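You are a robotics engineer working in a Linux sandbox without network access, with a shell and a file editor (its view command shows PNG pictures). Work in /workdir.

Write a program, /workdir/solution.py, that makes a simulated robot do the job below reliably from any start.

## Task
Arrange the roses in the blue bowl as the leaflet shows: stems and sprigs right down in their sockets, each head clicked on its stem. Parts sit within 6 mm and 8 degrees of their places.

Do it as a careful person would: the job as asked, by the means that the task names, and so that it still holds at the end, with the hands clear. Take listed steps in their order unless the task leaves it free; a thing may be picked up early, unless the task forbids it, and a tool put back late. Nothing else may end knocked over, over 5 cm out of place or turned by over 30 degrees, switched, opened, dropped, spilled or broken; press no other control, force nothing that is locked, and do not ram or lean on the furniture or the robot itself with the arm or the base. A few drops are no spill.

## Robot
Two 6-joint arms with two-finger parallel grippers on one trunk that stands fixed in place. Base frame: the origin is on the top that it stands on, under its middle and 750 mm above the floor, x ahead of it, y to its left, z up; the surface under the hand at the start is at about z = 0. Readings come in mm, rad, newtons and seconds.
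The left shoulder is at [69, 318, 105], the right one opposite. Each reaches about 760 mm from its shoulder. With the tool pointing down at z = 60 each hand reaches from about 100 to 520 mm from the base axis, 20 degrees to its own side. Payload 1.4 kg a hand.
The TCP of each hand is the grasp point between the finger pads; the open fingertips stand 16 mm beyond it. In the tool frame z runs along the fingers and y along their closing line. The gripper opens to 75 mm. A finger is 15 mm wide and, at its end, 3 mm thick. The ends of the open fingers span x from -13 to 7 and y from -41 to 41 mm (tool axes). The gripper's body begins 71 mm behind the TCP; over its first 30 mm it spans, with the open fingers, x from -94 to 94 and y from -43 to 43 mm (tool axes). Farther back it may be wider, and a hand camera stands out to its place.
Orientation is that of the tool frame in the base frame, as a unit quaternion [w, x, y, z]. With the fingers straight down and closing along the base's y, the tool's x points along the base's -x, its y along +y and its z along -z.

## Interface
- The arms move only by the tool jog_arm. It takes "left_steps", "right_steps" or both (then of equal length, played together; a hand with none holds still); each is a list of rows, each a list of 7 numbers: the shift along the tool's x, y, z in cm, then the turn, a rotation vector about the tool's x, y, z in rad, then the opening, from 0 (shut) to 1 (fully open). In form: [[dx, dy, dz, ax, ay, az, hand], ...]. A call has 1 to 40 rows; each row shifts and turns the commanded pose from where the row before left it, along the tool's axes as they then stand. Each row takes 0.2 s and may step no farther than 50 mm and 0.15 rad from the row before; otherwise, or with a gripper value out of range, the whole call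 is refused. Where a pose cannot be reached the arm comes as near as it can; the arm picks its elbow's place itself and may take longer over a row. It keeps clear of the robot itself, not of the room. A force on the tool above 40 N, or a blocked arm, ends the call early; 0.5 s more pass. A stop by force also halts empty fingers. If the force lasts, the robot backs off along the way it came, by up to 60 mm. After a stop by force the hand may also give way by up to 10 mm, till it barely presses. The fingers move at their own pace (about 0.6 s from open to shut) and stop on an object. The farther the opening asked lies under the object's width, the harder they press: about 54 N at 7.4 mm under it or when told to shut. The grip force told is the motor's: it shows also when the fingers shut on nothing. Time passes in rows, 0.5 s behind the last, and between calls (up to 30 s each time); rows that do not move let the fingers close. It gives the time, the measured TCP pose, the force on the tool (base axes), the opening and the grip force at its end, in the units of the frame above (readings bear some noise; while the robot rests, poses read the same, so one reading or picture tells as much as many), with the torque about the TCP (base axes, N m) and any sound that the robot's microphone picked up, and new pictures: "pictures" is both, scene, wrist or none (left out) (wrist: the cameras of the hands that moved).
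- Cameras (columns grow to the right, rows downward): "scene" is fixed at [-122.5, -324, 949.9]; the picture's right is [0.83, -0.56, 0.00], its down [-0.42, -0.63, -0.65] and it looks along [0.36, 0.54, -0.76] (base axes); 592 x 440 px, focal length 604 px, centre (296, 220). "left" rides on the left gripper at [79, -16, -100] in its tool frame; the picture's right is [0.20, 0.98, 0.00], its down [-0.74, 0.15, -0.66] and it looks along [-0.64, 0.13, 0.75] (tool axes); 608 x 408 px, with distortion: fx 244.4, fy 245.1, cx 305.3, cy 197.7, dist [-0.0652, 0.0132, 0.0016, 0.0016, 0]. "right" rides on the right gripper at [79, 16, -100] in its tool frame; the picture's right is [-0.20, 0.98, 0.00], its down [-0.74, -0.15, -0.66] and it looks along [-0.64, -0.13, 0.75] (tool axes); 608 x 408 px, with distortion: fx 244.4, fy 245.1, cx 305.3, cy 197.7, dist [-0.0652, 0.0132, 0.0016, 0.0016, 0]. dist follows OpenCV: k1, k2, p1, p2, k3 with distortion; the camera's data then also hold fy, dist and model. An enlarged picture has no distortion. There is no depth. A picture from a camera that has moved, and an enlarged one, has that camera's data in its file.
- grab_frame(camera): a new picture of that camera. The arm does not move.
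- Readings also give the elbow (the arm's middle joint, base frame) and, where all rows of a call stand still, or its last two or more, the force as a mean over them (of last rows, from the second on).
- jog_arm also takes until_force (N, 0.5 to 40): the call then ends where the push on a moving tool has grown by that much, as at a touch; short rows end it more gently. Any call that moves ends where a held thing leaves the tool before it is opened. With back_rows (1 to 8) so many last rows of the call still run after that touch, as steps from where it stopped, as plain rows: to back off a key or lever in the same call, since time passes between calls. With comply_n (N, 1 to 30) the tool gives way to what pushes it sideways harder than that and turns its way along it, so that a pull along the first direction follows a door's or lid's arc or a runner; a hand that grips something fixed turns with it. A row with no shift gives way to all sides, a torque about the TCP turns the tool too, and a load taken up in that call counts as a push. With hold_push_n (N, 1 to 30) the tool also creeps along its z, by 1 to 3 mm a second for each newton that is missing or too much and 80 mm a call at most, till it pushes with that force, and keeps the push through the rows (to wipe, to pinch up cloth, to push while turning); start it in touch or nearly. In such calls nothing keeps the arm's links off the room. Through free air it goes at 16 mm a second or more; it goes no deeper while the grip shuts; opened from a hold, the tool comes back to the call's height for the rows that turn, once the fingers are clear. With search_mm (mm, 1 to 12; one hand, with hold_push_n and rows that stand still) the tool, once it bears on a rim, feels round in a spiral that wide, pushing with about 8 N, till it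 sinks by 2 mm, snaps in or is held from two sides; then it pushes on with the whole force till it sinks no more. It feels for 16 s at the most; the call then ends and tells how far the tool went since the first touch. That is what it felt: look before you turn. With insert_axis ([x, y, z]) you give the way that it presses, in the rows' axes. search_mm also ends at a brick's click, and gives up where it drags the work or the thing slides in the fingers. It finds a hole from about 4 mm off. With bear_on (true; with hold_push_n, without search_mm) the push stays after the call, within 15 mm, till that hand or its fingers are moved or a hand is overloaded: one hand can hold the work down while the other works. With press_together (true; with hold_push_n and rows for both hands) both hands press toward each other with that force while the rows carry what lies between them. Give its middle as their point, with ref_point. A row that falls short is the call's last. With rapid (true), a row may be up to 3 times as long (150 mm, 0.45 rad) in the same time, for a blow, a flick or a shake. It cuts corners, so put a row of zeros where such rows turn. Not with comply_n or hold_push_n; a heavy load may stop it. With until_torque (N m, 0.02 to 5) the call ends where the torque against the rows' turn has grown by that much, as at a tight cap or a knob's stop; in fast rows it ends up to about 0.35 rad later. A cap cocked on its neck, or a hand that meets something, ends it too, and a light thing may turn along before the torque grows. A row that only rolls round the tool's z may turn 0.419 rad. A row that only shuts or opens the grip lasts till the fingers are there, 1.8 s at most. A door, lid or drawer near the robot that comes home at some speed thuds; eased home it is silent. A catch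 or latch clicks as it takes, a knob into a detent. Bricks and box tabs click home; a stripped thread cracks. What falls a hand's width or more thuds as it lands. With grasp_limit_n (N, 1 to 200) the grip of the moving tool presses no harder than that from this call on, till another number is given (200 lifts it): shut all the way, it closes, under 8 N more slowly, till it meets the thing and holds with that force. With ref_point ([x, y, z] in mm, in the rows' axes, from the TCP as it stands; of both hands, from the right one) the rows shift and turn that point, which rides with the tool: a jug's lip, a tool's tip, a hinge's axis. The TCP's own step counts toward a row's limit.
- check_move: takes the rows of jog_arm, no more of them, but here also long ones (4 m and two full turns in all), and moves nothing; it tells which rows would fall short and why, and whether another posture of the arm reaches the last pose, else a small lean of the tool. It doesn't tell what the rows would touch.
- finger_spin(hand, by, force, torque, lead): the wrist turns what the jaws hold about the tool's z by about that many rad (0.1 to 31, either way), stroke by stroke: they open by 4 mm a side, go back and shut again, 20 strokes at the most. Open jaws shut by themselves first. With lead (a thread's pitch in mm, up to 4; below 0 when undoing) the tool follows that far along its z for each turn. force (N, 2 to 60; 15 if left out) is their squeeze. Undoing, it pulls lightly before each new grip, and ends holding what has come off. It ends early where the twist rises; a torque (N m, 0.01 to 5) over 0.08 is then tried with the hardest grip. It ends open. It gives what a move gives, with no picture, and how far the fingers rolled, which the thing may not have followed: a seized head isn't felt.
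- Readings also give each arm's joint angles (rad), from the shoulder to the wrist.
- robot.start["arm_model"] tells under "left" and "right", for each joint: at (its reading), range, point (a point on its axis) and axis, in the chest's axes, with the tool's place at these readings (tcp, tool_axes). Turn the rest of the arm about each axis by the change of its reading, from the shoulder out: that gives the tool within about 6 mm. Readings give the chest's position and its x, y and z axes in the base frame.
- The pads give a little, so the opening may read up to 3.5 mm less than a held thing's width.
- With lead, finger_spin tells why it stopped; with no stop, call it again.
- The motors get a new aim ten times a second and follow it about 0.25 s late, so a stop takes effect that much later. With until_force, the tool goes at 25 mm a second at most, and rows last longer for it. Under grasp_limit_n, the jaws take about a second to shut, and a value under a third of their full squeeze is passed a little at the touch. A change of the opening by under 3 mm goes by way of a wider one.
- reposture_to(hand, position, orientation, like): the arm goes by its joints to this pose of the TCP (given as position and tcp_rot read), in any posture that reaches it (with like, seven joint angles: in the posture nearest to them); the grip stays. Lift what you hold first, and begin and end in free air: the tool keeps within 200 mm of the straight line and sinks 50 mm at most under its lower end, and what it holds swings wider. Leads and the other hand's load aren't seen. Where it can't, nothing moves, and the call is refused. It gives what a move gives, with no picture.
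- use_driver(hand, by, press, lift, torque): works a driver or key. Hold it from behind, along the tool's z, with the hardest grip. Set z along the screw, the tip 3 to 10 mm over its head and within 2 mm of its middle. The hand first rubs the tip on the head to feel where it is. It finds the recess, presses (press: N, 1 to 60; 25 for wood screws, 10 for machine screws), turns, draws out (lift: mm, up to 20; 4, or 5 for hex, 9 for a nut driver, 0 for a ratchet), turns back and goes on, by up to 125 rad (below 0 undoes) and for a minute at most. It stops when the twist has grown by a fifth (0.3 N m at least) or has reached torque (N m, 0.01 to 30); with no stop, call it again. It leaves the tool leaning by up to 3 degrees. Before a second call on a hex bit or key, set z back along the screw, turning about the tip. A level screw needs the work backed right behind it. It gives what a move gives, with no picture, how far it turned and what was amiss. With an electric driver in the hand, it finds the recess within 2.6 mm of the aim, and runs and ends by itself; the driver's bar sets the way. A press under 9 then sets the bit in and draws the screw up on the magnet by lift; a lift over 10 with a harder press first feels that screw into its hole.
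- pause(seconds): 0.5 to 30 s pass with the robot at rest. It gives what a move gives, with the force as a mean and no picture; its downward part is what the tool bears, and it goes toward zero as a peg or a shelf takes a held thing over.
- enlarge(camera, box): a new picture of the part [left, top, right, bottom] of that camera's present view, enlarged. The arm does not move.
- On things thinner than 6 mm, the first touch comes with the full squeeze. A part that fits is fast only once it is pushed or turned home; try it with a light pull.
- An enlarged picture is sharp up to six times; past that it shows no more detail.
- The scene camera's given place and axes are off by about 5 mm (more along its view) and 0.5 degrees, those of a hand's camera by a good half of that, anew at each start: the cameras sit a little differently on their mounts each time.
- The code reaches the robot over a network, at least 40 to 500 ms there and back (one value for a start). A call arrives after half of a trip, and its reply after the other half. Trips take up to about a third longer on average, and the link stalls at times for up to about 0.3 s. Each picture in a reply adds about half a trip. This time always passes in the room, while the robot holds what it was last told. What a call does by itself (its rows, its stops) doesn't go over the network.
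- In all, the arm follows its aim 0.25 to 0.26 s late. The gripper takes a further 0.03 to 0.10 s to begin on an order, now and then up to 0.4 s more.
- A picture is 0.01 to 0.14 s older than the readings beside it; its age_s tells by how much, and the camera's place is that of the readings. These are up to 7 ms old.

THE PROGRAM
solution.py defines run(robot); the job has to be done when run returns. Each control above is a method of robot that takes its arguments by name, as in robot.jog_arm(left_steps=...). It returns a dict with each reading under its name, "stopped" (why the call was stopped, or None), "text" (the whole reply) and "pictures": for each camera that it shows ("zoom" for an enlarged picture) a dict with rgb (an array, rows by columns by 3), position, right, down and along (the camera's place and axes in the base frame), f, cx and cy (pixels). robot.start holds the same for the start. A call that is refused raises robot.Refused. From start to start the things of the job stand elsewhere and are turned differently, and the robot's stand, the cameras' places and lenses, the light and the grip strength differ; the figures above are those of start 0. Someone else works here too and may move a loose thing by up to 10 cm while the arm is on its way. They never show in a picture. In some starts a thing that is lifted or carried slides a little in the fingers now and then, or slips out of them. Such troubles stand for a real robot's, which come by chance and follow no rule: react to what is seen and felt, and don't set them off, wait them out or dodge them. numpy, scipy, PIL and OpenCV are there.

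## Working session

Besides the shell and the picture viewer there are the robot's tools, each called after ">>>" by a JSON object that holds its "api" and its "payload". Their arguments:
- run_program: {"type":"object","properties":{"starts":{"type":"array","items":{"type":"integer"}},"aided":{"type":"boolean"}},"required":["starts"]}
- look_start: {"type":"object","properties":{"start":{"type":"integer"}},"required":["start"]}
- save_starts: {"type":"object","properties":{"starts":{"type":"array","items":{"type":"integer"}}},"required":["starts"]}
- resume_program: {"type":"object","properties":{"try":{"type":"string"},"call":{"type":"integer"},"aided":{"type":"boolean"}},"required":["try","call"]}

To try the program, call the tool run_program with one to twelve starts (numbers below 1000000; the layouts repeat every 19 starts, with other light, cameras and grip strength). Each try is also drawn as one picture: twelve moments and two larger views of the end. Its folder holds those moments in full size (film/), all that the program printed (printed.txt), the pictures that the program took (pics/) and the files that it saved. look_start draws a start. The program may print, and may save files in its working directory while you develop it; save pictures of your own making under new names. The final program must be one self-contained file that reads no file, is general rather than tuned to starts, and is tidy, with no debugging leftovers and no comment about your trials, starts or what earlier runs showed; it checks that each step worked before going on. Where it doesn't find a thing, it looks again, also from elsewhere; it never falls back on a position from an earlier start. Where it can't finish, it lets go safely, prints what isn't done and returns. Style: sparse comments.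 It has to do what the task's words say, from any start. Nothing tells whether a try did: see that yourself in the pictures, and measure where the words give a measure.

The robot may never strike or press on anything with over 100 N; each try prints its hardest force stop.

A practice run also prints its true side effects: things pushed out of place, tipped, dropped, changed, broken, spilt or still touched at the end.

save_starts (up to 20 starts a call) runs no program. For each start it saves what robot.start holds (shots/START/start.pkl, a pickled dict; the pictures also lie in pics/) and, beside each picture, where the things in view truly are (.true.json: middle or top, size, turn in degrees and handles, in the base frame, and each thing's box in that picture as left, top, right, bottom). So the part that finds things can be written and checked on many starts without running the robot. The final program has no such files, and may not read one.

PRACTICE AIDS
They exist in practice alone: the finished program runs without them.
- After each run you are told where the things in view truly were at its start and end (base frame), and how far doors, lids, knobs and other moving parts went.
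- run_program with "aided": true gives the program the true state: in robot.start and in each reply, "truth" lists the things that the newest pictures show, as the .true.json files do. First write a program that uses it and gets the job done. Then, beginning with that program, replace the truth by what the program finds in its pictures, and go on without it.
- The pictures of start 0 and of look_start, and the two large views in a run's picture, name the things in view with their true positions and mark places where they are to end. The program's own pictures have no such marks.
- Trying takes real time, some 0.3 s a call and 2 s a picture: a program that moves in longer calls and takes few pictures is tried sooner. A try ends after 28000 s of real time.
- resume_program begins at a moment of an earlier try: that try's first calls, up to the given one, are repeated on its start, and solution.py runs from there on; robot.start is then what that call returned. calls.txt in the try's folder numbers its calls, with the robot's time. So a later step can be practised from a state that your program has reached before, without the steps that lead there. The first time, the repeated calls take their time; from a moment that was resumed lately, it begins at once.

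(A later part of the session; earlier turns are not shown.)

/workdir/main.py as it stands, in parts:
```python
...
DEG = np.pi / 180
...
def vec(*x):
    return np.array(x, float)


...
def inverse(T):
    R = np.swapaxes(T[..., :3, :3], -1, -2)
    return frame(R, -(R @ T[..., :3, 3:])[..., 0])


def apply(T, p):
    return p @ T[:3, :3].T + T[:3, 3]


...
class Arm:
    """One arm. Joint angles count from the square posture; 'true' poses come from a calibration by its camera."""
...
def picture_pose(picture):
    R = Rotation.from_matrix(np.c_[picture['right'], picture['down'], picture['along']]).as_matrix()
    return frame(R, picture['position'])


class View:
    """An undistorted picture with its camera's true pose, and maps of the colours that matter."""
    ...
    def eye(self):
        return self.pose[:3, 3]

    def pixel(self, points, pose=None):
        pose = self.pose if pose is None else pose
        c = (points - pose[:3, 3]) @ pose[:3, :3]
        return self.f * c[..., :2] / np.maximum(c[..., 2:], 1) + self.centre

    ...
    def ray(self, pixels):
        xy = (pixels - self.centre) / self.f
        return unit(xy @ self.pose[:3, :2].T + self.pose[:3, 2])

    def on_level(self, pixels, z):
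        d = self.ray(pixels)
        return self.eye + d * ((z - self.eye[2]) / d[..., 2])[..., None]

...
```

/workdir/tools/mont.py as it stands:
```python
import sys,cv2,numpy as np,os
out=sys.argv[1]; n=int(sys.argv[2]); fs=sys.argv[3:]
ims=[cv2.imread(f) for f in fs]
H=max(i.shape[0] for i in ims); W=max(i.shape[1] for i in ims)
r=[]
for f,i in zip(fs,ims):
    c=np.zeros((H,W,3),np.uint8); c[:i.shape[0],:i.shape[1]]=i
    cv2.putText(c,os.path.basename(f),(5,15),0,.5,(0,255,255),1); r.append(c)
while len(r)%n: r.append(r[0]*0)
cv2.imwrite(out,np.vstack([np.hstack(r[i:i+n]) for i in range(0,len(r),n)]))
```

```bash
cd /workdir; ls runs/007_start0 runs/007_start0/film; cat runs/007_start0/out.txt | tail -40; cat runs/007_start0/printed.txt | tail; cat tools/sv.py; cat tools/stub.py
```

```text
runs/007_start0:
calls.txt
film
film.png
out.txt
pics
printed.txt
solution.py
views.pkl

runs/007_start0/film:
00_0s.png
01_9s.png
02_20s.png
03_26s.png
04_31s.png
05_38s.png
06_51s.png
07_56s.png
08_62s.png
09_69s.png
10_81s.png
11_81s.png
fix left True [-0.51 -0.22  0.49]
fix left True [-0.39  0.3  -0.4 ]
fix left True [-0.61  2.99 -1.23]
fix right True [ 0.66  1.54 -0.4 ]
fix right True [-0.42  0.31 -0.36]
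fix right True [ 1.28 -0.8  -0.87]
UNREACH [-0.54  0.01  0.01  1.54 -0.59 -1.51]
stem [(np.float64(35.0), array([ 0.15, -0.99,  0.  ]), np.float64(-2.7454231593071485)), (np.float64(110.0), array([ 0.15, -0.99,  0.  ]), np.float64(-2.0429300151550205))]
grip 4.9 54.1 [0.3 0.1 1.2]
fix left True [-0.56 -0.85  1.15]
fix right True [-0.85  0.94  1.21]
[(np.float64(4.0), array([-0.16, -0.99,  0.03]), np.float64(0.03507109925550278)), (np.float64(62.45833333333333), array([-0.16, -0.99,  0.03]), np.float64(0.2805033979493171))]
[(np.float64(4.0), array([ 0.93, -0.29, -0.2 ]), np.float64(0.8021727498074779)), (np.float64(59.916666666666664), array([ 0.93, -0.29, -0.2 ]), np.float64(0.36587866000712366))]
end 3.25
held Line(foot=array([45.45, -0.04, 80.05]), axis=array([-0.49, -0.01, -0.87])) lat [-0.39 -0.98  0.08] 15.523439407789157 0.4297704972706642
fix left True [-0.17 -0.01  0.24]
fix right True [-0.31  0.54  0.6 ]
[(np.float64(4.0), array([-0.16, -0.99,  0.03]), np.float64(-0.21032910515624248)), (np.float64(62.45833333333333), array([-0.16, -0.99,  0.03]), np.float64(-0.39037513185538286))]
[(np.float64(4.0), array([ 0.93, -0.29, -0.2 ]), np.float64(-0.14062539294131604)), (np.float64(65.0), array([ 0.93, -0.29, -0.2 ]), np.float64(-0.1730564899316655))]
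end -0.25
held Line(foot=array([45.69,  0.14, 80.2 ]), axis=array([-0.49, -0.  , -0.87])) lat [-0.55  0.9   0.12] 5.964374764737057 0.24951558308330718
fix left True [-0.2   0.05  0.05]
fix right True [-0.12  0.36  0.43]
[(np.float64(4.0), array([-0.16, -0.99,  0.03]), np.float64(-0.0017640896898634684)), (np.float64(65.0), array([-0.16, -0.99,  0.03]), np.float64(0.23449171849132983))]
[(np.float64(4.0), array([ 0.93, -0.3 , -0.2 ]), np.float64(-0.042242558188146144)), (np.float64(65.0), array([ 0.93, -0.3 , -0.2 ]), np.float64(-0.02240920188734074))]
end 0.25
held Line(foot=array([45.61,  0.15, 79.96]), axis=array([-0.49, -0.01, -0.87])) lat [ 0.92  0.5  -0.2 ] 2.3560974248321305 0.16112207177889007
0 lat [-0.39 -0.03  0.08] -0.4 cmd -0.7 [ 4.1 -0.1  3.6] None  {"left joints allow a turn about the tool's z of"}
1 lat [-0.32  0.1   0.07] -2.1 cmd -4.7 [ 1.1 -0.2  2.5] None  {"left joints allow a turn about the tool's z of"}
2 lat [ 0.07  0.33 -0.02] -7.9 cmd -8.7 [ 0.1 -1.1  1.8] None  {"left joints allow a turn about the tool's z of"}
3 lat [ 0.07 -0.01 -0.02] -12.7 cmd -12.7 [ 1.4 -0.6 -0.2] None  {"left joints allow a turn about the tool's z of"}
4 lat [ 0.06 -0.16 -0.01] -17.2 cmd -16.7 [1.3 0.1 1. ] None  {"left joints allow a turn about the tool's z of"}
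5 lat [-0.11 -0.12  0.02] -20.2 cmd -20.7 [ 2.2 -1.2  1.4] None  {"left joints allow a turn about the tool's z of"}
6 lat [ 0.09  0.4  -0.02] -24.1 cmd -24.7 [ 2.7 -0.8  0.9] None  {"left joints allow a turn about the tool's z of"}
7 lat [ 0.22  0.23 -0.05] -27.7 cmd -28.7 [ 1.7 -0.6  2. ] None  {"left joints allow a turn about the tool's z of"}
8 lat [ 0.05 -0.39 -0.01] -27.8 cmd -32.8 [ 5.6 -1.7  5.6] None  {"left joints allow a turn about the tool's z of"}
9 lat [ 0.34 -0.48 -0.07] -28.1 cmd -36.8 [ 2.  -0.3  6.8] None  {"left joints allow a turn about the tool's z of"}
[(np.float64(5.0), array([ 0.94, -0.29, -0.2 ]), np.float64(0.5856506918651851)), (np.float64(70.0), array([ 0.94, -0.29, -0.2 ]), np.float64(2.6093694361448048))] top 92.5
grip 0.0 38.9 [0.5 0.7 2.6]
0.0
import sys,pickle,cv2,numpy as np
d=pickle.load(open(sys.argv[1]+'/views.pkl','rb')); n=int(sys.argv[2]); sc=float(sys.argv[3]); ks=sys.argv[4:] or list(d); ims=[]
for k in ks:
    if k not in d: continue
    im=np.zeros((410,608,3),np.uint8); r=d[k][0]['rgb'][:410,:608][::-1,::-1,::-1]; im[:r.shape[0],:r.shape[1]]=r
    im=cv2.resize(im,None,fx=sc,fy=sc,interpolation=cv2.INTER_AREA); cv2.putText(im,k,(5,15),0,.5,(0,255,255),1); ims.append(im)
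while len(ims)%n: ims.append(ims[0]*0)
cv2.imwrite('/tmp/a.png',np.vstack([np.hstack(ims[i:i+n]) for i in range(0,len(ims),n)]))
import sys,os; sys.path.insert(0,'/workdir'); os.makedirs('/tmp/dry',exist_ok=True); os.chdir('/tmp/dry')
import pickle,json,runpy,numpy as np,main as M
class Stub:
    class Refused(Exception): pass
    def __init__(s,n):
        s.start=pickle.load(open(f'/workdir/shots/{n}/start.pkl','rb')); s.start['truth']=json.load(open(f'/workdir/shots/{n}/pics/000_scene.true.json'))['things']
        s.a={h:M.Arm(s,h) for h in('left','right')}; s.T={h:a.fk(a.q) for h,a in s.a.items()}; s.r=dict(s.start)
    def jog_arm(s,**k):
        for h,a in s.a.items():
            for row in k.get(h+'_steps',[]):
                row=np.array(row); assert M.norm(row[:3])<=5 and M.norm(row[3:6])<=.15,row; s.T[h]=s.T[h]@M.frame(M.rot(row[3:6]),row[:3]*10); s.r[h+'_gripper_width']=max(5,row[6]*75)
            q=np.zeros(7); q[a.JOINTS]=a.ik(s.T[h])*a.sign+a.SQUARE; s.r[h+'_joint angles']=q; s.r[h+'_position']=s.T[h][:3,3]
        return dict(s.r)
    def enlarge(s,camera,box): return {'pictures':{'zoom':s.start['pictures'][camera]}}
import exp; exp.swing_to_bowl=lambda *a:0; exp.register=lambda *a:None; exp.trace_rod=lambda *a,**k:[]
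runpy.run_path('/workdir/solution.py')['run'](Stub(0))
```

View /workdir/runs/007_start0/film.png

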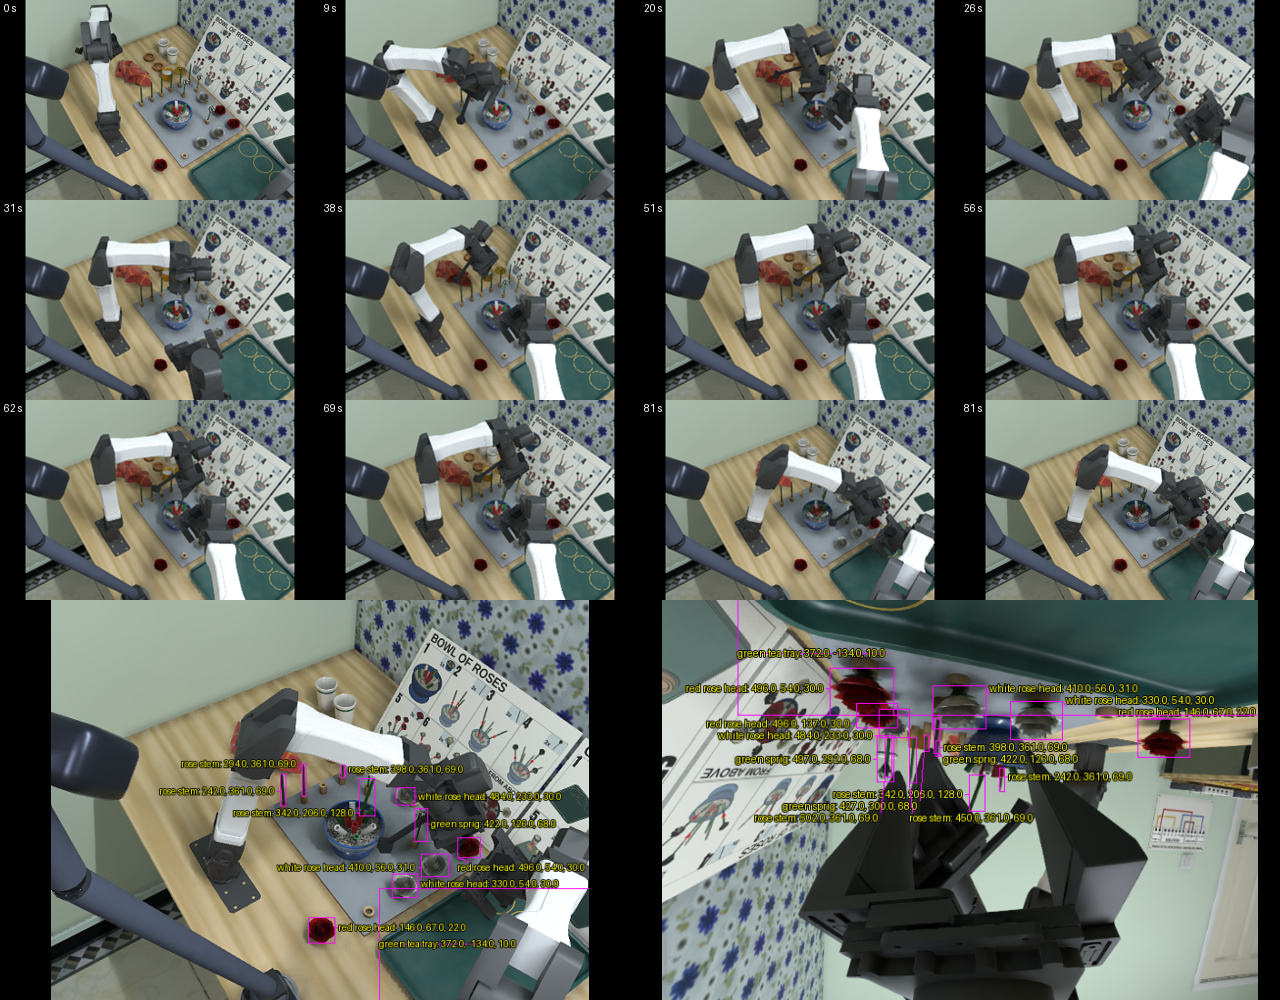

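```bash
cd /workdir; ./build.sh; cat build.sh; python3 -c "
import pickle,numpy as np
np.set_printoptions(precision=1,suppress=True,linewidth=160)
d=pickle.load(open('runs/007_start0/views.pkl','rb'))
for k,(p,C,T) in d.items():
    print(k,'cam',C[:3,3],'read',np.array(p['position']),'along',np.array(p['along'])*100,'Ltool',T[:3,3],T[:3,2]*100, p['f'],p['cx'],p['cy'])
"; ls runs/007_start0/pics | tail -8
```

```text
#!/bin/sh
cd /workdir; cat src/[a-z]_*.py > main.py
side cam [ 302.6 -190.7  307.8] read [ 292.6 -180.   317. ] along [-8.3 93.7 34. ] Ltool [317.9 206.5 191.8] [ 42.5  -0.6 -90.5] 475.3 304.9 402.1
tips cam [203.7 189.9 249.5] read [206.3 191.6 251.8] along [ 88.   13.8 -45.4] Ltool [317.9 206.5 191.8] [ 42.5  -0.6 -90.5] 738.0 297.7 232.9
front cam [ 139.9 -159.5  234.2] read [ 125.5 -144.6  242.2] along [30.8 79.3 52.6] Ltool [316.9 206.8 189.2] [ 33.5  46.2 -82.1] 449.8 305.7 389.7
front2 cam [ 139.9 -159.5  234.2] read [ 125.6 -144.7  242.3] along [30.7 79.3 52.6] Ltool [317.2 207.2 189.3] [ 33.5  46.5 -81.9] 449.8 305.7 389.7
tips2 cam [260.7  97.5 226.7] read [264.3 101.5 227.2] along [ 42.3  86.7 -26.3] Ltool [317.2 207.2 189.3] [ 33.5  46.5 -81.9] 738.0 297.7 232.9
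pre cam [227.1 343.5 196.6] read [230.6 339.9 196.9] along [ 91.6  13.6 -37.8] Ltool [345.6 361.1 148.8] [ 49.9   0.2 -86.6] 569.0 279.4 415.6
gripped cam [227.2 345.7 151. ] read [230.6 342.  151.3] along [ 91.7  13.7 -37.5] Ltool [345.7 363.5 103.3] [ 50.    0.6 -86.6] 537.8 290.3 321.9
l0 cam [249.4 223.8 274.6] read [251.8 225.6 276.6] along [ 81.8 -13.7 -55.8] Ltool [355.1 206.9 201.6] [ 28.5 -14.5 -94.7] 677.8 262.1 578.1
r0 cam [264.1 -77.7 192.8] read [253.8 -63.9 198.1] along [10.2 97.2 21.1] Ltool [355.1 206.9 201.6] [ 28.5 -14.5 -94.7] 1092.4 395.0 654.9
l1 cam [248.9 226.3 266.3] read [251.3 227.8 268.4] along [ 81.3 -13.8 -56.5] Ltool [353.6 207.2 193. ] [ 27.6 -15.  -94.9] 670.9 269.3 563.3
r1 cam [264.2 -77.7 192.8] read [253.8 -63.9 198.2] along [10.2 97.2 21.1] Ltool [353.6 207.2 193. ] [ 27.6 -15.  -94.9] 1090.2 396.6 657.6
l2 cam [248.9 225.6 262. ] read [251.2 227.6 263.8] along [ 81.5 -13.8 -56.2] Ltool [354.1 206.9 189. ] [ 27.9 -15.  -94.8] 660.6 270.1 551.6
r2 cam [264.3 -77.7 192.9] read [253.8 -63.8 198.2] along [10.2 97.2 21.1] Ltool [354.1 206.9 189. ] [ 27.9 -15.  -94.8] 1090.2 397.3 659.2
in cam [264.4 -78.1 192.2] read [254.  -63.8 198.4] along [10.2 97.2 21.1] Ltool [345.7 207.  159.5] [ 29.4 -16.3 -94.2] 788.5 393.5 482.2
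out cam [264.4 -78.1 192.2] read [254.1 -63.7 198.5] along [10.2 97.2 21.1] Ltool [356.9 208.5 209.3] [ 29.8 -16.2 -94.1] 788.5 393.5 482.2
hpre cam [316.5  88.5 144.3] read [318.3  92.  145. ] along [ 88.8 -38.9 -24.6] Ltool [431.   36.7 112.3] [ 50.8 -34.8 -78.8] 583.8 193.7 502.6
hopen cam [ 450.9 -167.6  108. ] read [ 437.6 -184.5   93.3] along [-13.3  99.    5.1] Ltool [441.4  24.8  91.3] [ 54.6 -40.  -73.6] 1041.6 288.5 697.2
hshut cam [ 450.9 -167.6  108. ] read [ 438.4 -163.2   97.7] along [-20.3  96.9  14.3] Ltool [430.8  42.3  56.7] [ 49.  -31.6 -81.3] 1041.6 288.5 697.2
hup cam [ 450.9 -167.6  108. ] read [ 439.1 -162.8   99.8] along [-20.6  96.8  14.5] Ltool [430.7  44.2  92.7] [ 48.3 -31.  -81.9] 1245.5 321.0 585.3
hupl cam [317.1  93.8 130.6] read [319.   97.4 131.6] along [ 88.1 -37.2 -29.1] Ltool [430.7  44.2  92.7] [ 48.3 -31.  -81.9] 653.6 266.9 399.4
077_zoom.json
077_zoom.png
079_zoom.json
079_zoom.png
082_zoom.json
082_zoom.png
083_zoom.json
083_zoom.png
```

```bash
cd /workdir; python3 tools/sv.py runs/007_start0 2 1 side front front2 tips tips2 gripped
```

```text
(no output)
```

View /tmp/a.png

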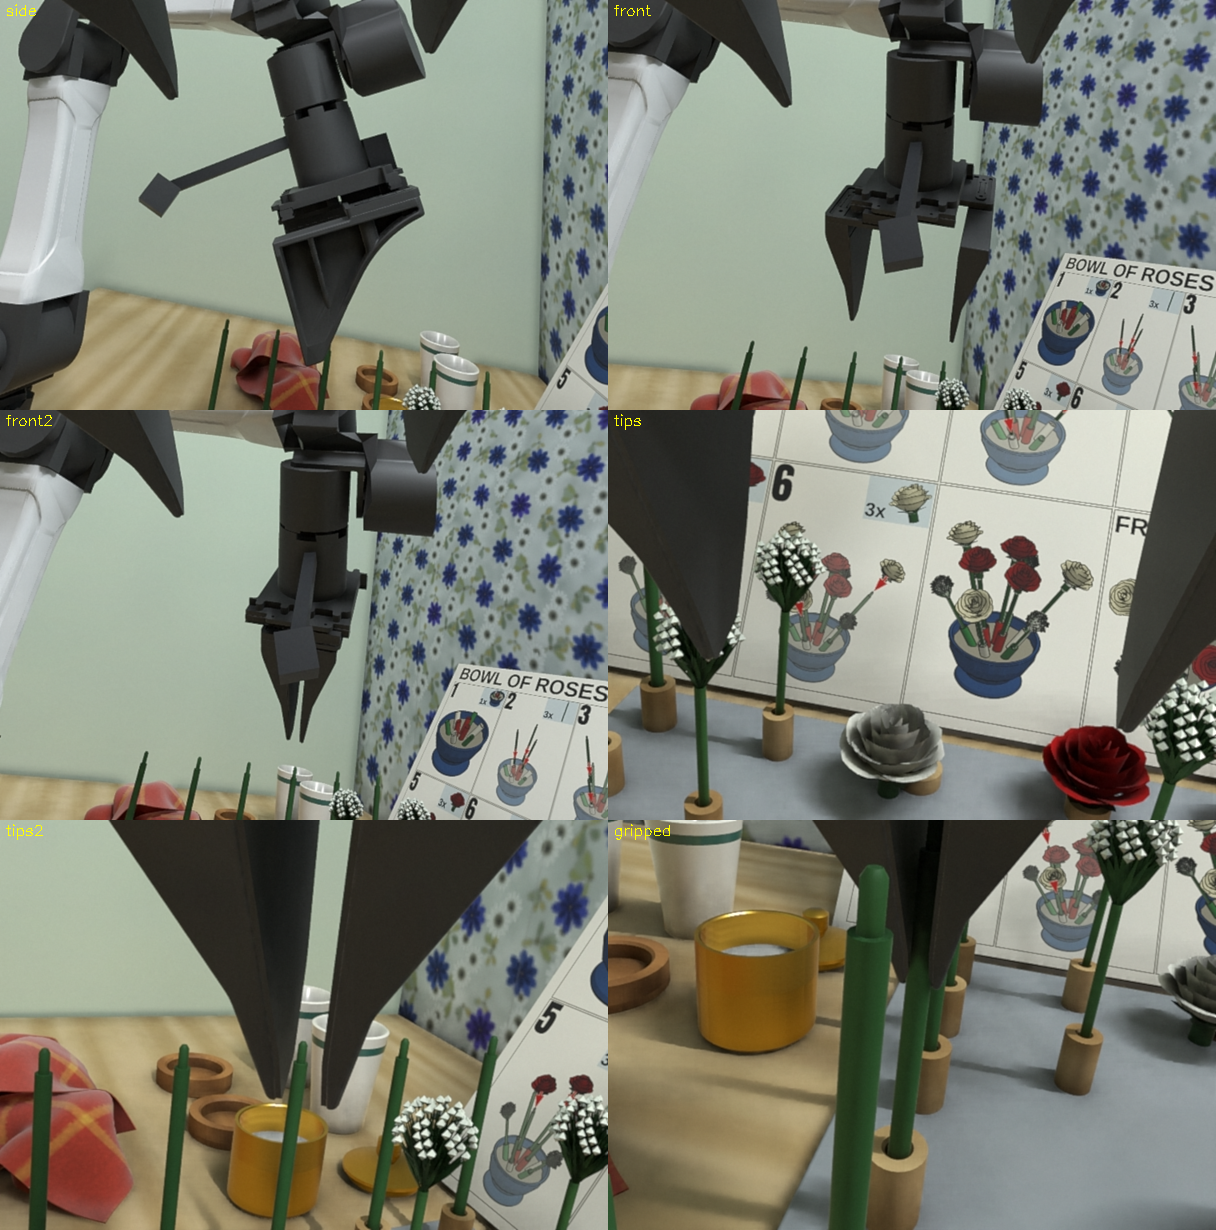

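```bash
cd /workdir; cat > /tmp/g.py <<'E'
import sys; sys.path.insert(0,'/workdir')
from main import *
import pickle
d=pickle.load(open('/workdir/runs/007_start0/views.pkl','rb'))
def ortho(k,ax,fix,ur,vr,sc=2.5):
    p,C,T=d[k]; V=View(p,C)
    u,v=np.meshgrid(np.arange(*ur,1/sc),np.arange(*vr,1/sc))
    P=np.zeros(u.shape+(3,)); P[...,ax]=u; P[...,2]=v; P[...,1-ax]=fix
    px=V.pixel(apply(T,P)).astype(np.float32)
    im=cv2.remap(p['rgb'],px[...,0],px[...,1],1)[...,::-1]
    im=(255*(im/255.)**.6).astype(np.uint8).copy()
    for a in range(-300,300,20):
        x=int((a-ur[0])*sc); y=int((a-vr[0])*sc)
        cv2.line(im,(x,0),(x,im.shape[0]),(0,200,255) if a==0 else (255,200,0),1); cv2.putText(im,str(a),(x+2,12),0,.35,(0,0,255))
        cv2.line(im,(0,y),(im.shape[1],y),(0,200,255) if a==0 else (255,200,0),1); cv2.putText(im,str(a),(2,y-2),0,.35,(0,0,255))
    return im
a=ortho('side',0,-25,(-160,120),(-270,30)); b=ortho('front',1,-15,(-110,110),(-270,30))
cv2.imwrite('/tmp/a.png',np.hstack([a,b]))
st=pickle.load(open('/workdir/shots/0/start.pkl','rb'))
class R: start=st
A=Arm(R,'left'); print(A.pivots,A.tool,A.limits/DEG); print(apply(inverse(A.tool),A.pivots))
E
python3 /tmp/g.py
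```

```text
[[ 59.9        300.          64.        ]
 [ 79.94111797 300.         104.9       ]
 [ 79.86888199 300.         368.95303028]
 [324.87993498 300.         428.89636413]
 [398.85865925 300.         428.89636413]
 [434.19633359 300.         428.89636413]] [[ -0.           0.           1.         565.15971117]
 [ -0.           1.           0.         300.        ]
 [ -1.           0.           0.         384.88069109]
 [  0.           0.           0.           1.        ]] [[-173.00002258  148.0001551 ]
 [ -88.0000148   118.00008495]
 [ -87.99980434   85.00021824]
 [ -88.0000148    88.0000148 ]
 [ -88.00022526   87.99980434]
 [-118.00008495  118.00008495]]
[[ 320.88069109    0.         -505.25971117]
 [ 279.98069109    0.         -485.2185932 ]
 [  15.92766082    0.         -485.29082918]
 [ -44.01567303    0.         -240.27977619]
 [ -44.01567303    0.         -166.30105192]
 [ -44.01567303    0.         -130.96337758]]
```

View /tmp/a.png

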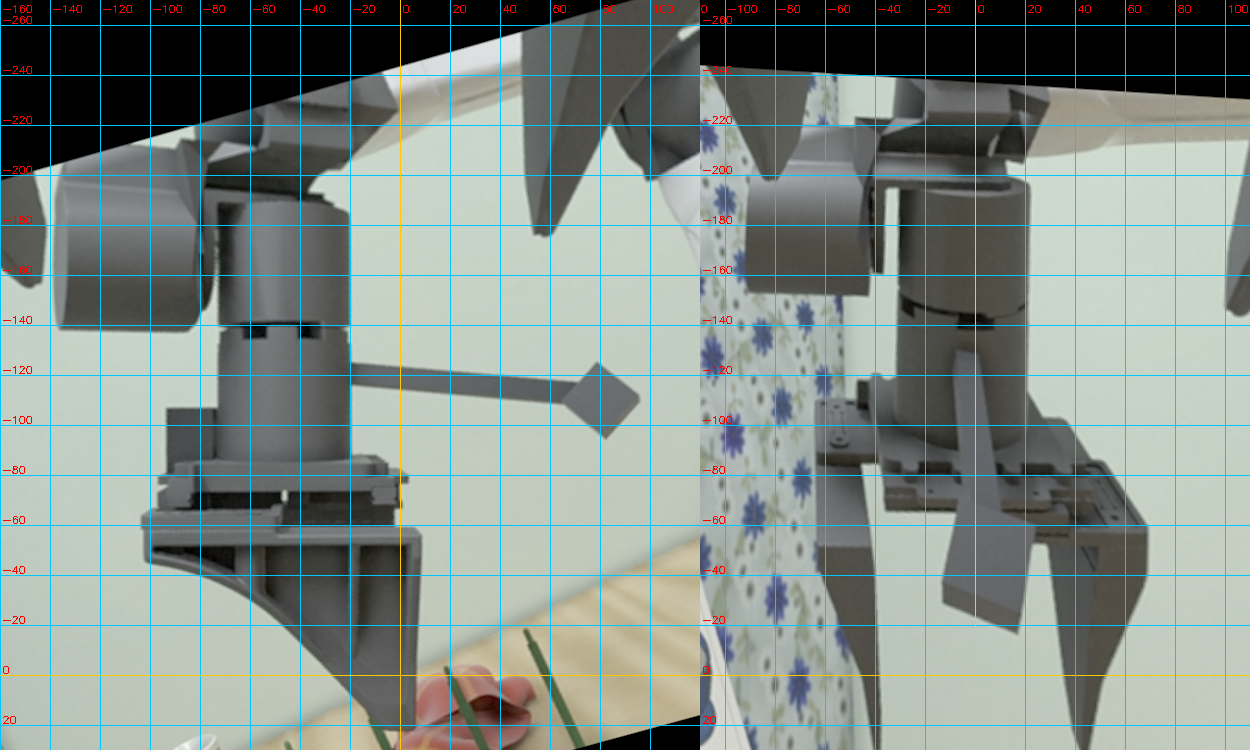

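```bash
cd /workdir; python3 -c "
import json,glob,numpy as np
for n in range(19):
    th={}
    seen=[]
    for c in ('scene','left','right'):
        for t in json.load(open(f'shots/{n}/pics/000_{c}.true.json'))['things']:
            k=(t['name'],tuple(np.round(t.get('centre',t.get('top'))))) 
            if k not in seen: seen.append(k)
    st=[k[1] for k in seen if k[0]=='rose stem']; B=np.array([min(s[0] for s in st)+75,st[0][1]-155,0])
    nom=[(179,-152),(179,-69),(13,-152),(96,-152),(179,14)]
    odd=[(k[0][:5],[int(x) for x in k[1]]) for k in seen if 'head' in k[0] and min(np.hypot(k[1][0]-B[0]-a,k[1][1]-B[1]-b) for a,b in nom)>4]
    print(n,B[:2],len([k for k in seen if 'head' in k[0]]),odd)
print(json.load(open('shots/0/pics/000_scene.true.json'))['things'][:30:4])
print({t['name'] for t in json.load(open('shots/0/pics/000_scene.true.json'))['things']})
"; python3 tools/mont.py /tmp/a.png 2 shots/1/pics/000_scene.png shots/4/pics/000_scene.png shots/8/pics/000_scene.png shots/13/pics/000_scene.png
```

```text
0 [317. 206.] 6 [('red r', [146, 67, 22]), ('white', [484, 233, 30])]
1 [317. 256.] 6 [('red r', [156, 151, 22]), ('white', [482, 285, 30])]
2 [317. 256.] 6 [('red r', [134, 196, 22]), ('red r', [497, 82, 30])]
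3 [317. 206.] 6 [('red r', [116, 168, 22])]
4 [317. 256.] 6 [('red r', [191, 109, 17])]
5 [317. 206.] 6 [('red r', [216, 89, 30])]
6 [267. 256.] 6 [('red r', [71, 89, 22])]
7 [317. 206.] 6 [('red r', [145, -21, 22])]
8 [317. 206.] 6 [('red r', [251, 88, 30])]
9 [267. 206.] 6 [('red r', [88, 125, 22]), ('red r', [456, 124, 30])]
10 [317. 206.] 6 [('red r', [150, 94, 22])]
11 [317. 206.] 6 [('red r', [252, 101, 30]), ('white', [410, 70, 30])]
12 [317. 206.] 6 [('red r', [182, 232, 22])]
13 [267. 206.] 6 [('red r', [124, 99, 22])]
14 [317. 206.] 6 [('red r', [106, 149, 22])]
15 [317. 206.] 6 [('red r', [231, 103, 30])]
16 [317. 206.] 6 [('red r', [230, 81, 30]), ('white', [328, 98, 30]), ('red r', [505, 31, 30]), ('red r', [504, 114, 30])]
17 [317. 206.] 6 [('red r', [201, 70, 22])]
18 [317. 206.] 6 [('red r', [154, 98, 22])]
[{'name': 'rose stem', 'centre': [242.0, 361.0, 69.0], 'size': [6.0, 6.0, 122.0], 'yaw': -90.0, 'tilt': 0, 'foot_top_z': [8.0, 130.0], 'box': [252, 191, 258, 226]}, {'name': 'rose stem', 'centre': [398.0, 361.0, 69.0], 'size': [6.0, 6.0, 122.0], 'yaw': -90.0, 'tilt': 0, 'foot_top_z': [8.0, 130.0], 'box': [319, 159, 324, 195]}, {'name': 'green sprig', 'centre': [422.0, 126.0, 68.0], 'size': [32.0, 32.0, 120.0], 'yaw': -90.0, 'tilt': 2, 'foot_top_z': [8.0, 129.0], 'box': [400, 229, 418, 265]}, {'name': 'white rose head', 'centre': [413.0, 54.0, 30.0], 'size': [49.0, 49.0, 44.0], 'yaw': 30.0, 'tilt': 0, 'foot_top_z': [8.0, 52.0], 'box': [410, 280, 439, 304]}]
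{'red rose head', 'rose stem', 'red cloth napkin', 'white rose head', 'green sprig'}
```

View /tmp/a.png

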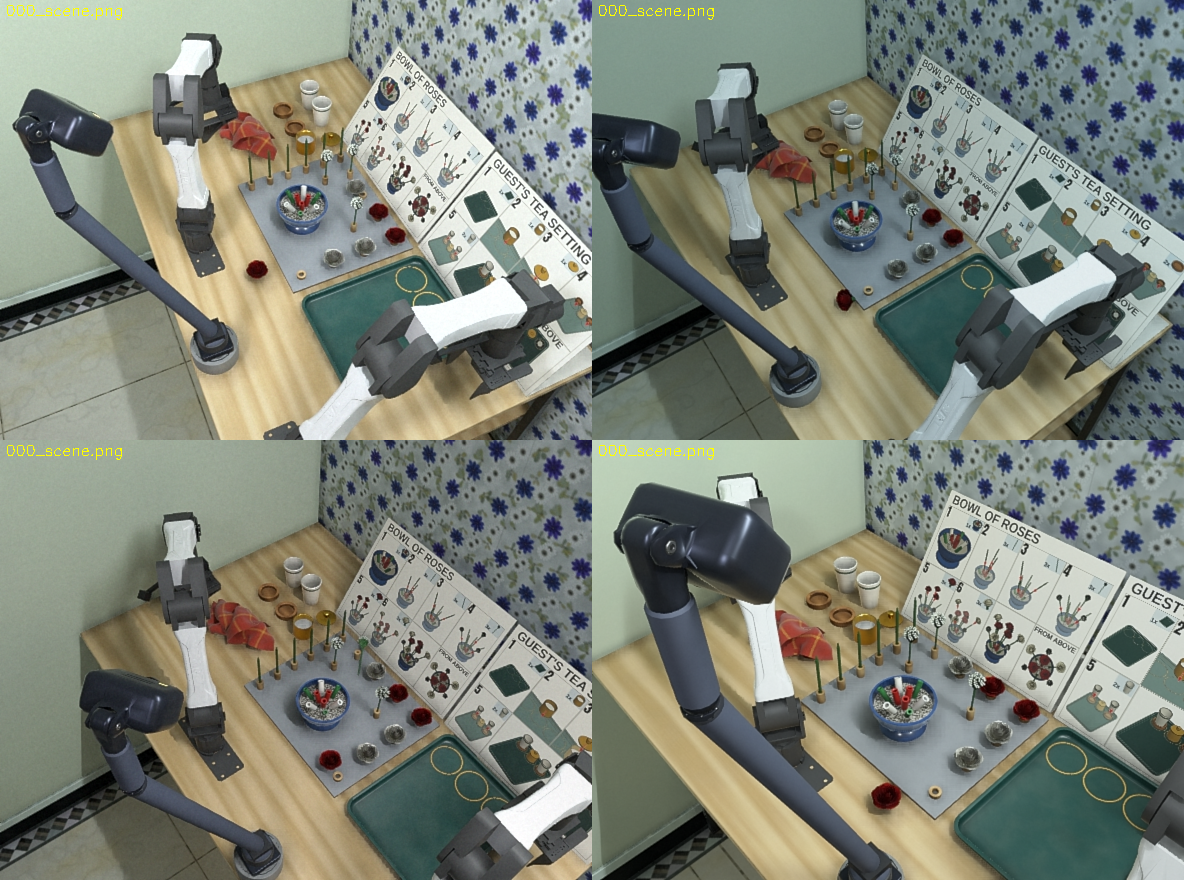

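```bash
cd /workdir; cat > /tmp/g.py <<'E'
import sys; sys.path.insert(0,'/workdir')
from main import *
import pickle
np.set_printoptions(precision=0,suppress=True)
V={}
for n in (1,4,8,13):
    p=pickle.load(open(f'/workdir/shots/{n}/start.pkl','rb'))['pictures']['scene']; V[n]=View(p,picture_pose(p))
off={1:(0,0),4:(592,0),8:(0,440),13:(592,440)}
def tri(**k):
    A=0;b=0
    for n,px in k.items():
        n=int(n[1:]); d=V[n].ray(vec(*px)-off[n]); M=np.eye(3)-np.outer(d,d); A=A+M; b=b+M@V[n].eye
    return np.linalg.solve(A,b)
print('base top',tri(a1=(214,345),a4=(794,378),a8=(259,852)), 'rod foot',tri(a1=(208,328),a4=(790,362),a8=(254,838)))
print('joint',tri(a1=(66,210),a4=(640,243),a8=(135,786),a13=(704,712)))
print('head',tri(a1=(72,122),a4=(640,138),a8=(137,697),a13=(712,545)))
print('leaflet top left',tri(a1=(398,46),a4=(923,55),a8=(388,518)), 'bottom left',V[1].on_level(vec(352,150),0),V[8].on_level(vec(338,615)-off[8],0),V[13].on_level(vec(902,612)-off[13],0))
print('top right',tri(a4=(1040,145),a8=(512,605)))
print('bottom right',V[1].on_level(vec(428,250),0),V[13].on_level(vec(1062,712)-off[13],0))
print('plate',[V[1].on_level(vec(*p),5) for p in ((198,278),(225,267))],[V[4].on_level(vec(*p)-off[4],5) for p in ((760,311),(788,297))])
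print('board',[V[1].on_level(vec(*p),8) for p in ((238,187),(294,293),(420,245))])
print('tray',[V[1].on_level(vec(*p),20) for p in ((300,295),(415,254))])
E
python3 /tmp/g.py
```

```text
base top [ 1. -2. 42.] rod foot [ 0. 10. 91.]
joint [-161.   -0.  545.]
head [-111.   35.  662.]
leaflet top left [583. 339. 395.] bottom left [558. 445.   0.] [547. 441.   0.] [510. 456.   0.]
top right [732.  73. 244.]
bottom right [566.  55.   0.] [520.  16.   0.]
plate [array([ 25., 200.,   5.]), array([ 94., 204.,   5.])] [array([ 34., 208.,   5.]), array([104., 205.,   5.])]
board [array([212., 434.,   8.]), array([214.,  69.,   8.]), array([551.,  72.,   8.])]
tray [array([221.,  51.,  20.]), array([520.,  46.,  20.])]
```

```bash
cd /workdir; python3 -c "
import json,pickle
j=json.load(open('shots/0/pics/000_scene.true.json')); print({k:(v if k!='things' else len(v)) for k,v in j.items()})
for c in ('left','right'):
    print([(t['name'],t.get('centre',t.get('top')),t['size']) for t in json.load(open(f'shots/0/pics/000_{c}.true.json'))['things'] if 'rose' not in t['name']])
print([t for t in json.load(open('shots/4/pics/000_scene.true.json'))['things'] if t['tilt']>10])
print([t for t in json.load(open('shots/8/pics/000_scene.true.json'))['things'] if t['tilt']>10])
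s=pickle.load(open('shots/0/start.pkl','rb')); print(s.keys()); print(s['text'][-600:]); print({k:(v if k!='rgb' else v.shape) for k,v in s['pictures']['left'].items()})
"; ls start0/pics pics | head -30
```

```text
{'time_s': 0.0, 'things': 16}
pics:

start0/pics:
000_left.json
000_left.png
000_right.json
000_right.png
000_scene.json
000_scene.pngTraceback (most recent call last):
  File "<string>", line 5, in <module>
    print([(t['name'],t.get('centre',t.get('top')),t['size']) for t in json.load(open(f'shots/0/pics/000_{c}.true.json'))['things'] if 'rose' not in t['name']])
                                                   ~^^^^^^^^
KeyError: 'size'
```

```bash
cd /workdir; python3 -c "
import json,pickle
for c in ('left','right'):
    print([t for t in json.load(open(f'shots/0/pics/000_{c}.true.json'))['things'] if 'rose' not in t['name']])
print([t for t in json.load(open('shots/4/pics/000_scene.true.json'))['things'] if t.get('tilt',0)>10])
print([t for t in json.load(open('shots/8/pics/000_scene.true.json'))['things'] if t.get('tilt',0)>10])
s=pickle.load(open('shots/0/start.pkl','rb')); print(s.keys()); print(s['text'][-300:]); print({k:(v if k!='rgb' else v.shape) for k,v in s['pictures']['left'].items()})
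"
```

```text
[{'name': 'green sprig', 'centre': [497.0, 292.0, 68.0], 'size': [32.0, 32.0, 120.0], 'yaw': -90.0, 'tilt': 2, 'foot_top_z': [8.0, 129.0], 'box': [-6, 288, 46, 364]}, {'name': 'green sprig', 'centre': [427.0, 301.0, 68.0], 'size': [32.0, 32.0, 120.0], 'yaw': -93.0, 'tilt': 0, 'foot_top_z': [8.0, 128.0], 'box': [-6, 264, 21, 294]}, {'name': 'green sprig', 'centre': [422.0, 126.0, 68.0], 'size': [32.0, 32.0, 120.0], 'yaw': -90.0, 'tilt': 2, 'foot_top_z': [8.0, 129.0]}, {'name': 'red cloth napkin', 'centre': [305.0, 558.0, 20.0], 'corners': [[301.0, 466.0, 15.0], [357.0, 468.0, 2.0], [330.0, 662.0, 1.0], [241.0, 619.0, 10.0]], 'top_z': 63.0, 'own_corners': [[343.0, 545.0, 1.0], [339.0, 443.0, 1.0], [367.0, 500.0, 24.0], [301.0, 664.0, 1.0]], 'lies_open': 0.2, 'box': [122, 153, 324, 257]}]
[{'name': 'green sprig', 'centre': [497.0, 292.0, 68.0], 'size': [32.0, 32.0, 120.0], 'yaw': -90.0, 'tilt': 2, 'foot_top_z': [8.0, 129.0]}, {'name': 'green sprig', 'centre': [427.0, 301.0, 68.0], 'size': [32.0, 32.0, 120.0], 'yaw': -93.0, 'tilt': 0, 'foot_top_z': [8.0, 128.0]}, {'name': 'green sprig', 'centre': [422.0, 126.0, 68.0], 'size': [32.0, 32.0, 120.0], 'yaw': -90.0, 'tilt': 2, 'foot_top_z': [8.0, 129.0]}, {'name': 'red cloth napkin', 'centre': [305.0, 558.0, 20.0], 'corners': [[301.0, 466.0, 15.0], [357.0, 468.0, 2.0], [330.0, 662.0, 1.0], [241.0, 619.0, 10.0]], 'top_z': 63.0, 'own_corners': [[343.0, 545.0, 1.0], [339.0, 443.0, 1.0], [367.0, 500.0, 24.0], [301.0, 664.0, 1.0]], 'lies_open': 0.2}]
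[{'name': 'red rose head', 'centre': [191.0, 109.0, 17.0], 'size': [49.0, 49.0, 44.0], 'yaw': 78.0, 'tilt': 58, 'foot_top_z': [-20.0, 54.0], 'box': [244, 289, 264, 312]}]
[{'name': 'green sprig', 'centre': [508.0, 289.0, 16.0], 'size': [32.0, 32.0, 120.0], 'yaw': 133.0, 'tilt': 84, 'foot_top_z': [-8.0, 41.0], 'box': [358, 195, 370, 235]}]
dict_keys(['stopped', 'text', 'clock', 'left_position', 'left_tcp_rot', 'left_wrist_force', 'left_ft_torque', 'left_gripper_width', 'left_grasp_force', 'left_joint angles', 'left_elbow', 'right_position', 'right_tcp_rot', 'right_wrist_force', 'right_ft_torque', 'right_gripper_width', 'right_grasp_force', 'right_joint angles', 'right_elbow', 'chest position', 'chest axes', 'pictures', 'arm_model'])
 0.0, -0.9]
right_ft_torque: [-0.04, -0.02, 0.0]
right_gripper_width: 74.9
right_grasp_force: 0.0
right_joint angles: [0.005, 0.464, 0.0, 1.288, 1.414, 1.566, 0.009]
right_elbow: [198.2, -299.2, 341.0]
chest position: [-0.1, 0.0, 104.9]
chest axes: [[1.0, 0.0, 0.0], [0.0, 1.0, 0.0], [0.0, 0.0, 1.0]]
{'position': array([108.9, 609.1, 206.9]), 'right': array([-0.2081,  0.978 ,  0.0122]), 'down': array([0.7303, 0.1471, 0.6671]), 'along': array([ 0.6506,  0.1477, -0.7449]), 'f': 244.4, 'cx': 305.3, 'cy': 197.7, 'fy': 245.1, 'dist': array([-0.0652,  0.0132,  0.0016,  0.0016,  0.    ]), 'model': 'radial', 'age_s': 0.114, 'rgb': (408, 608, 3)}
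```

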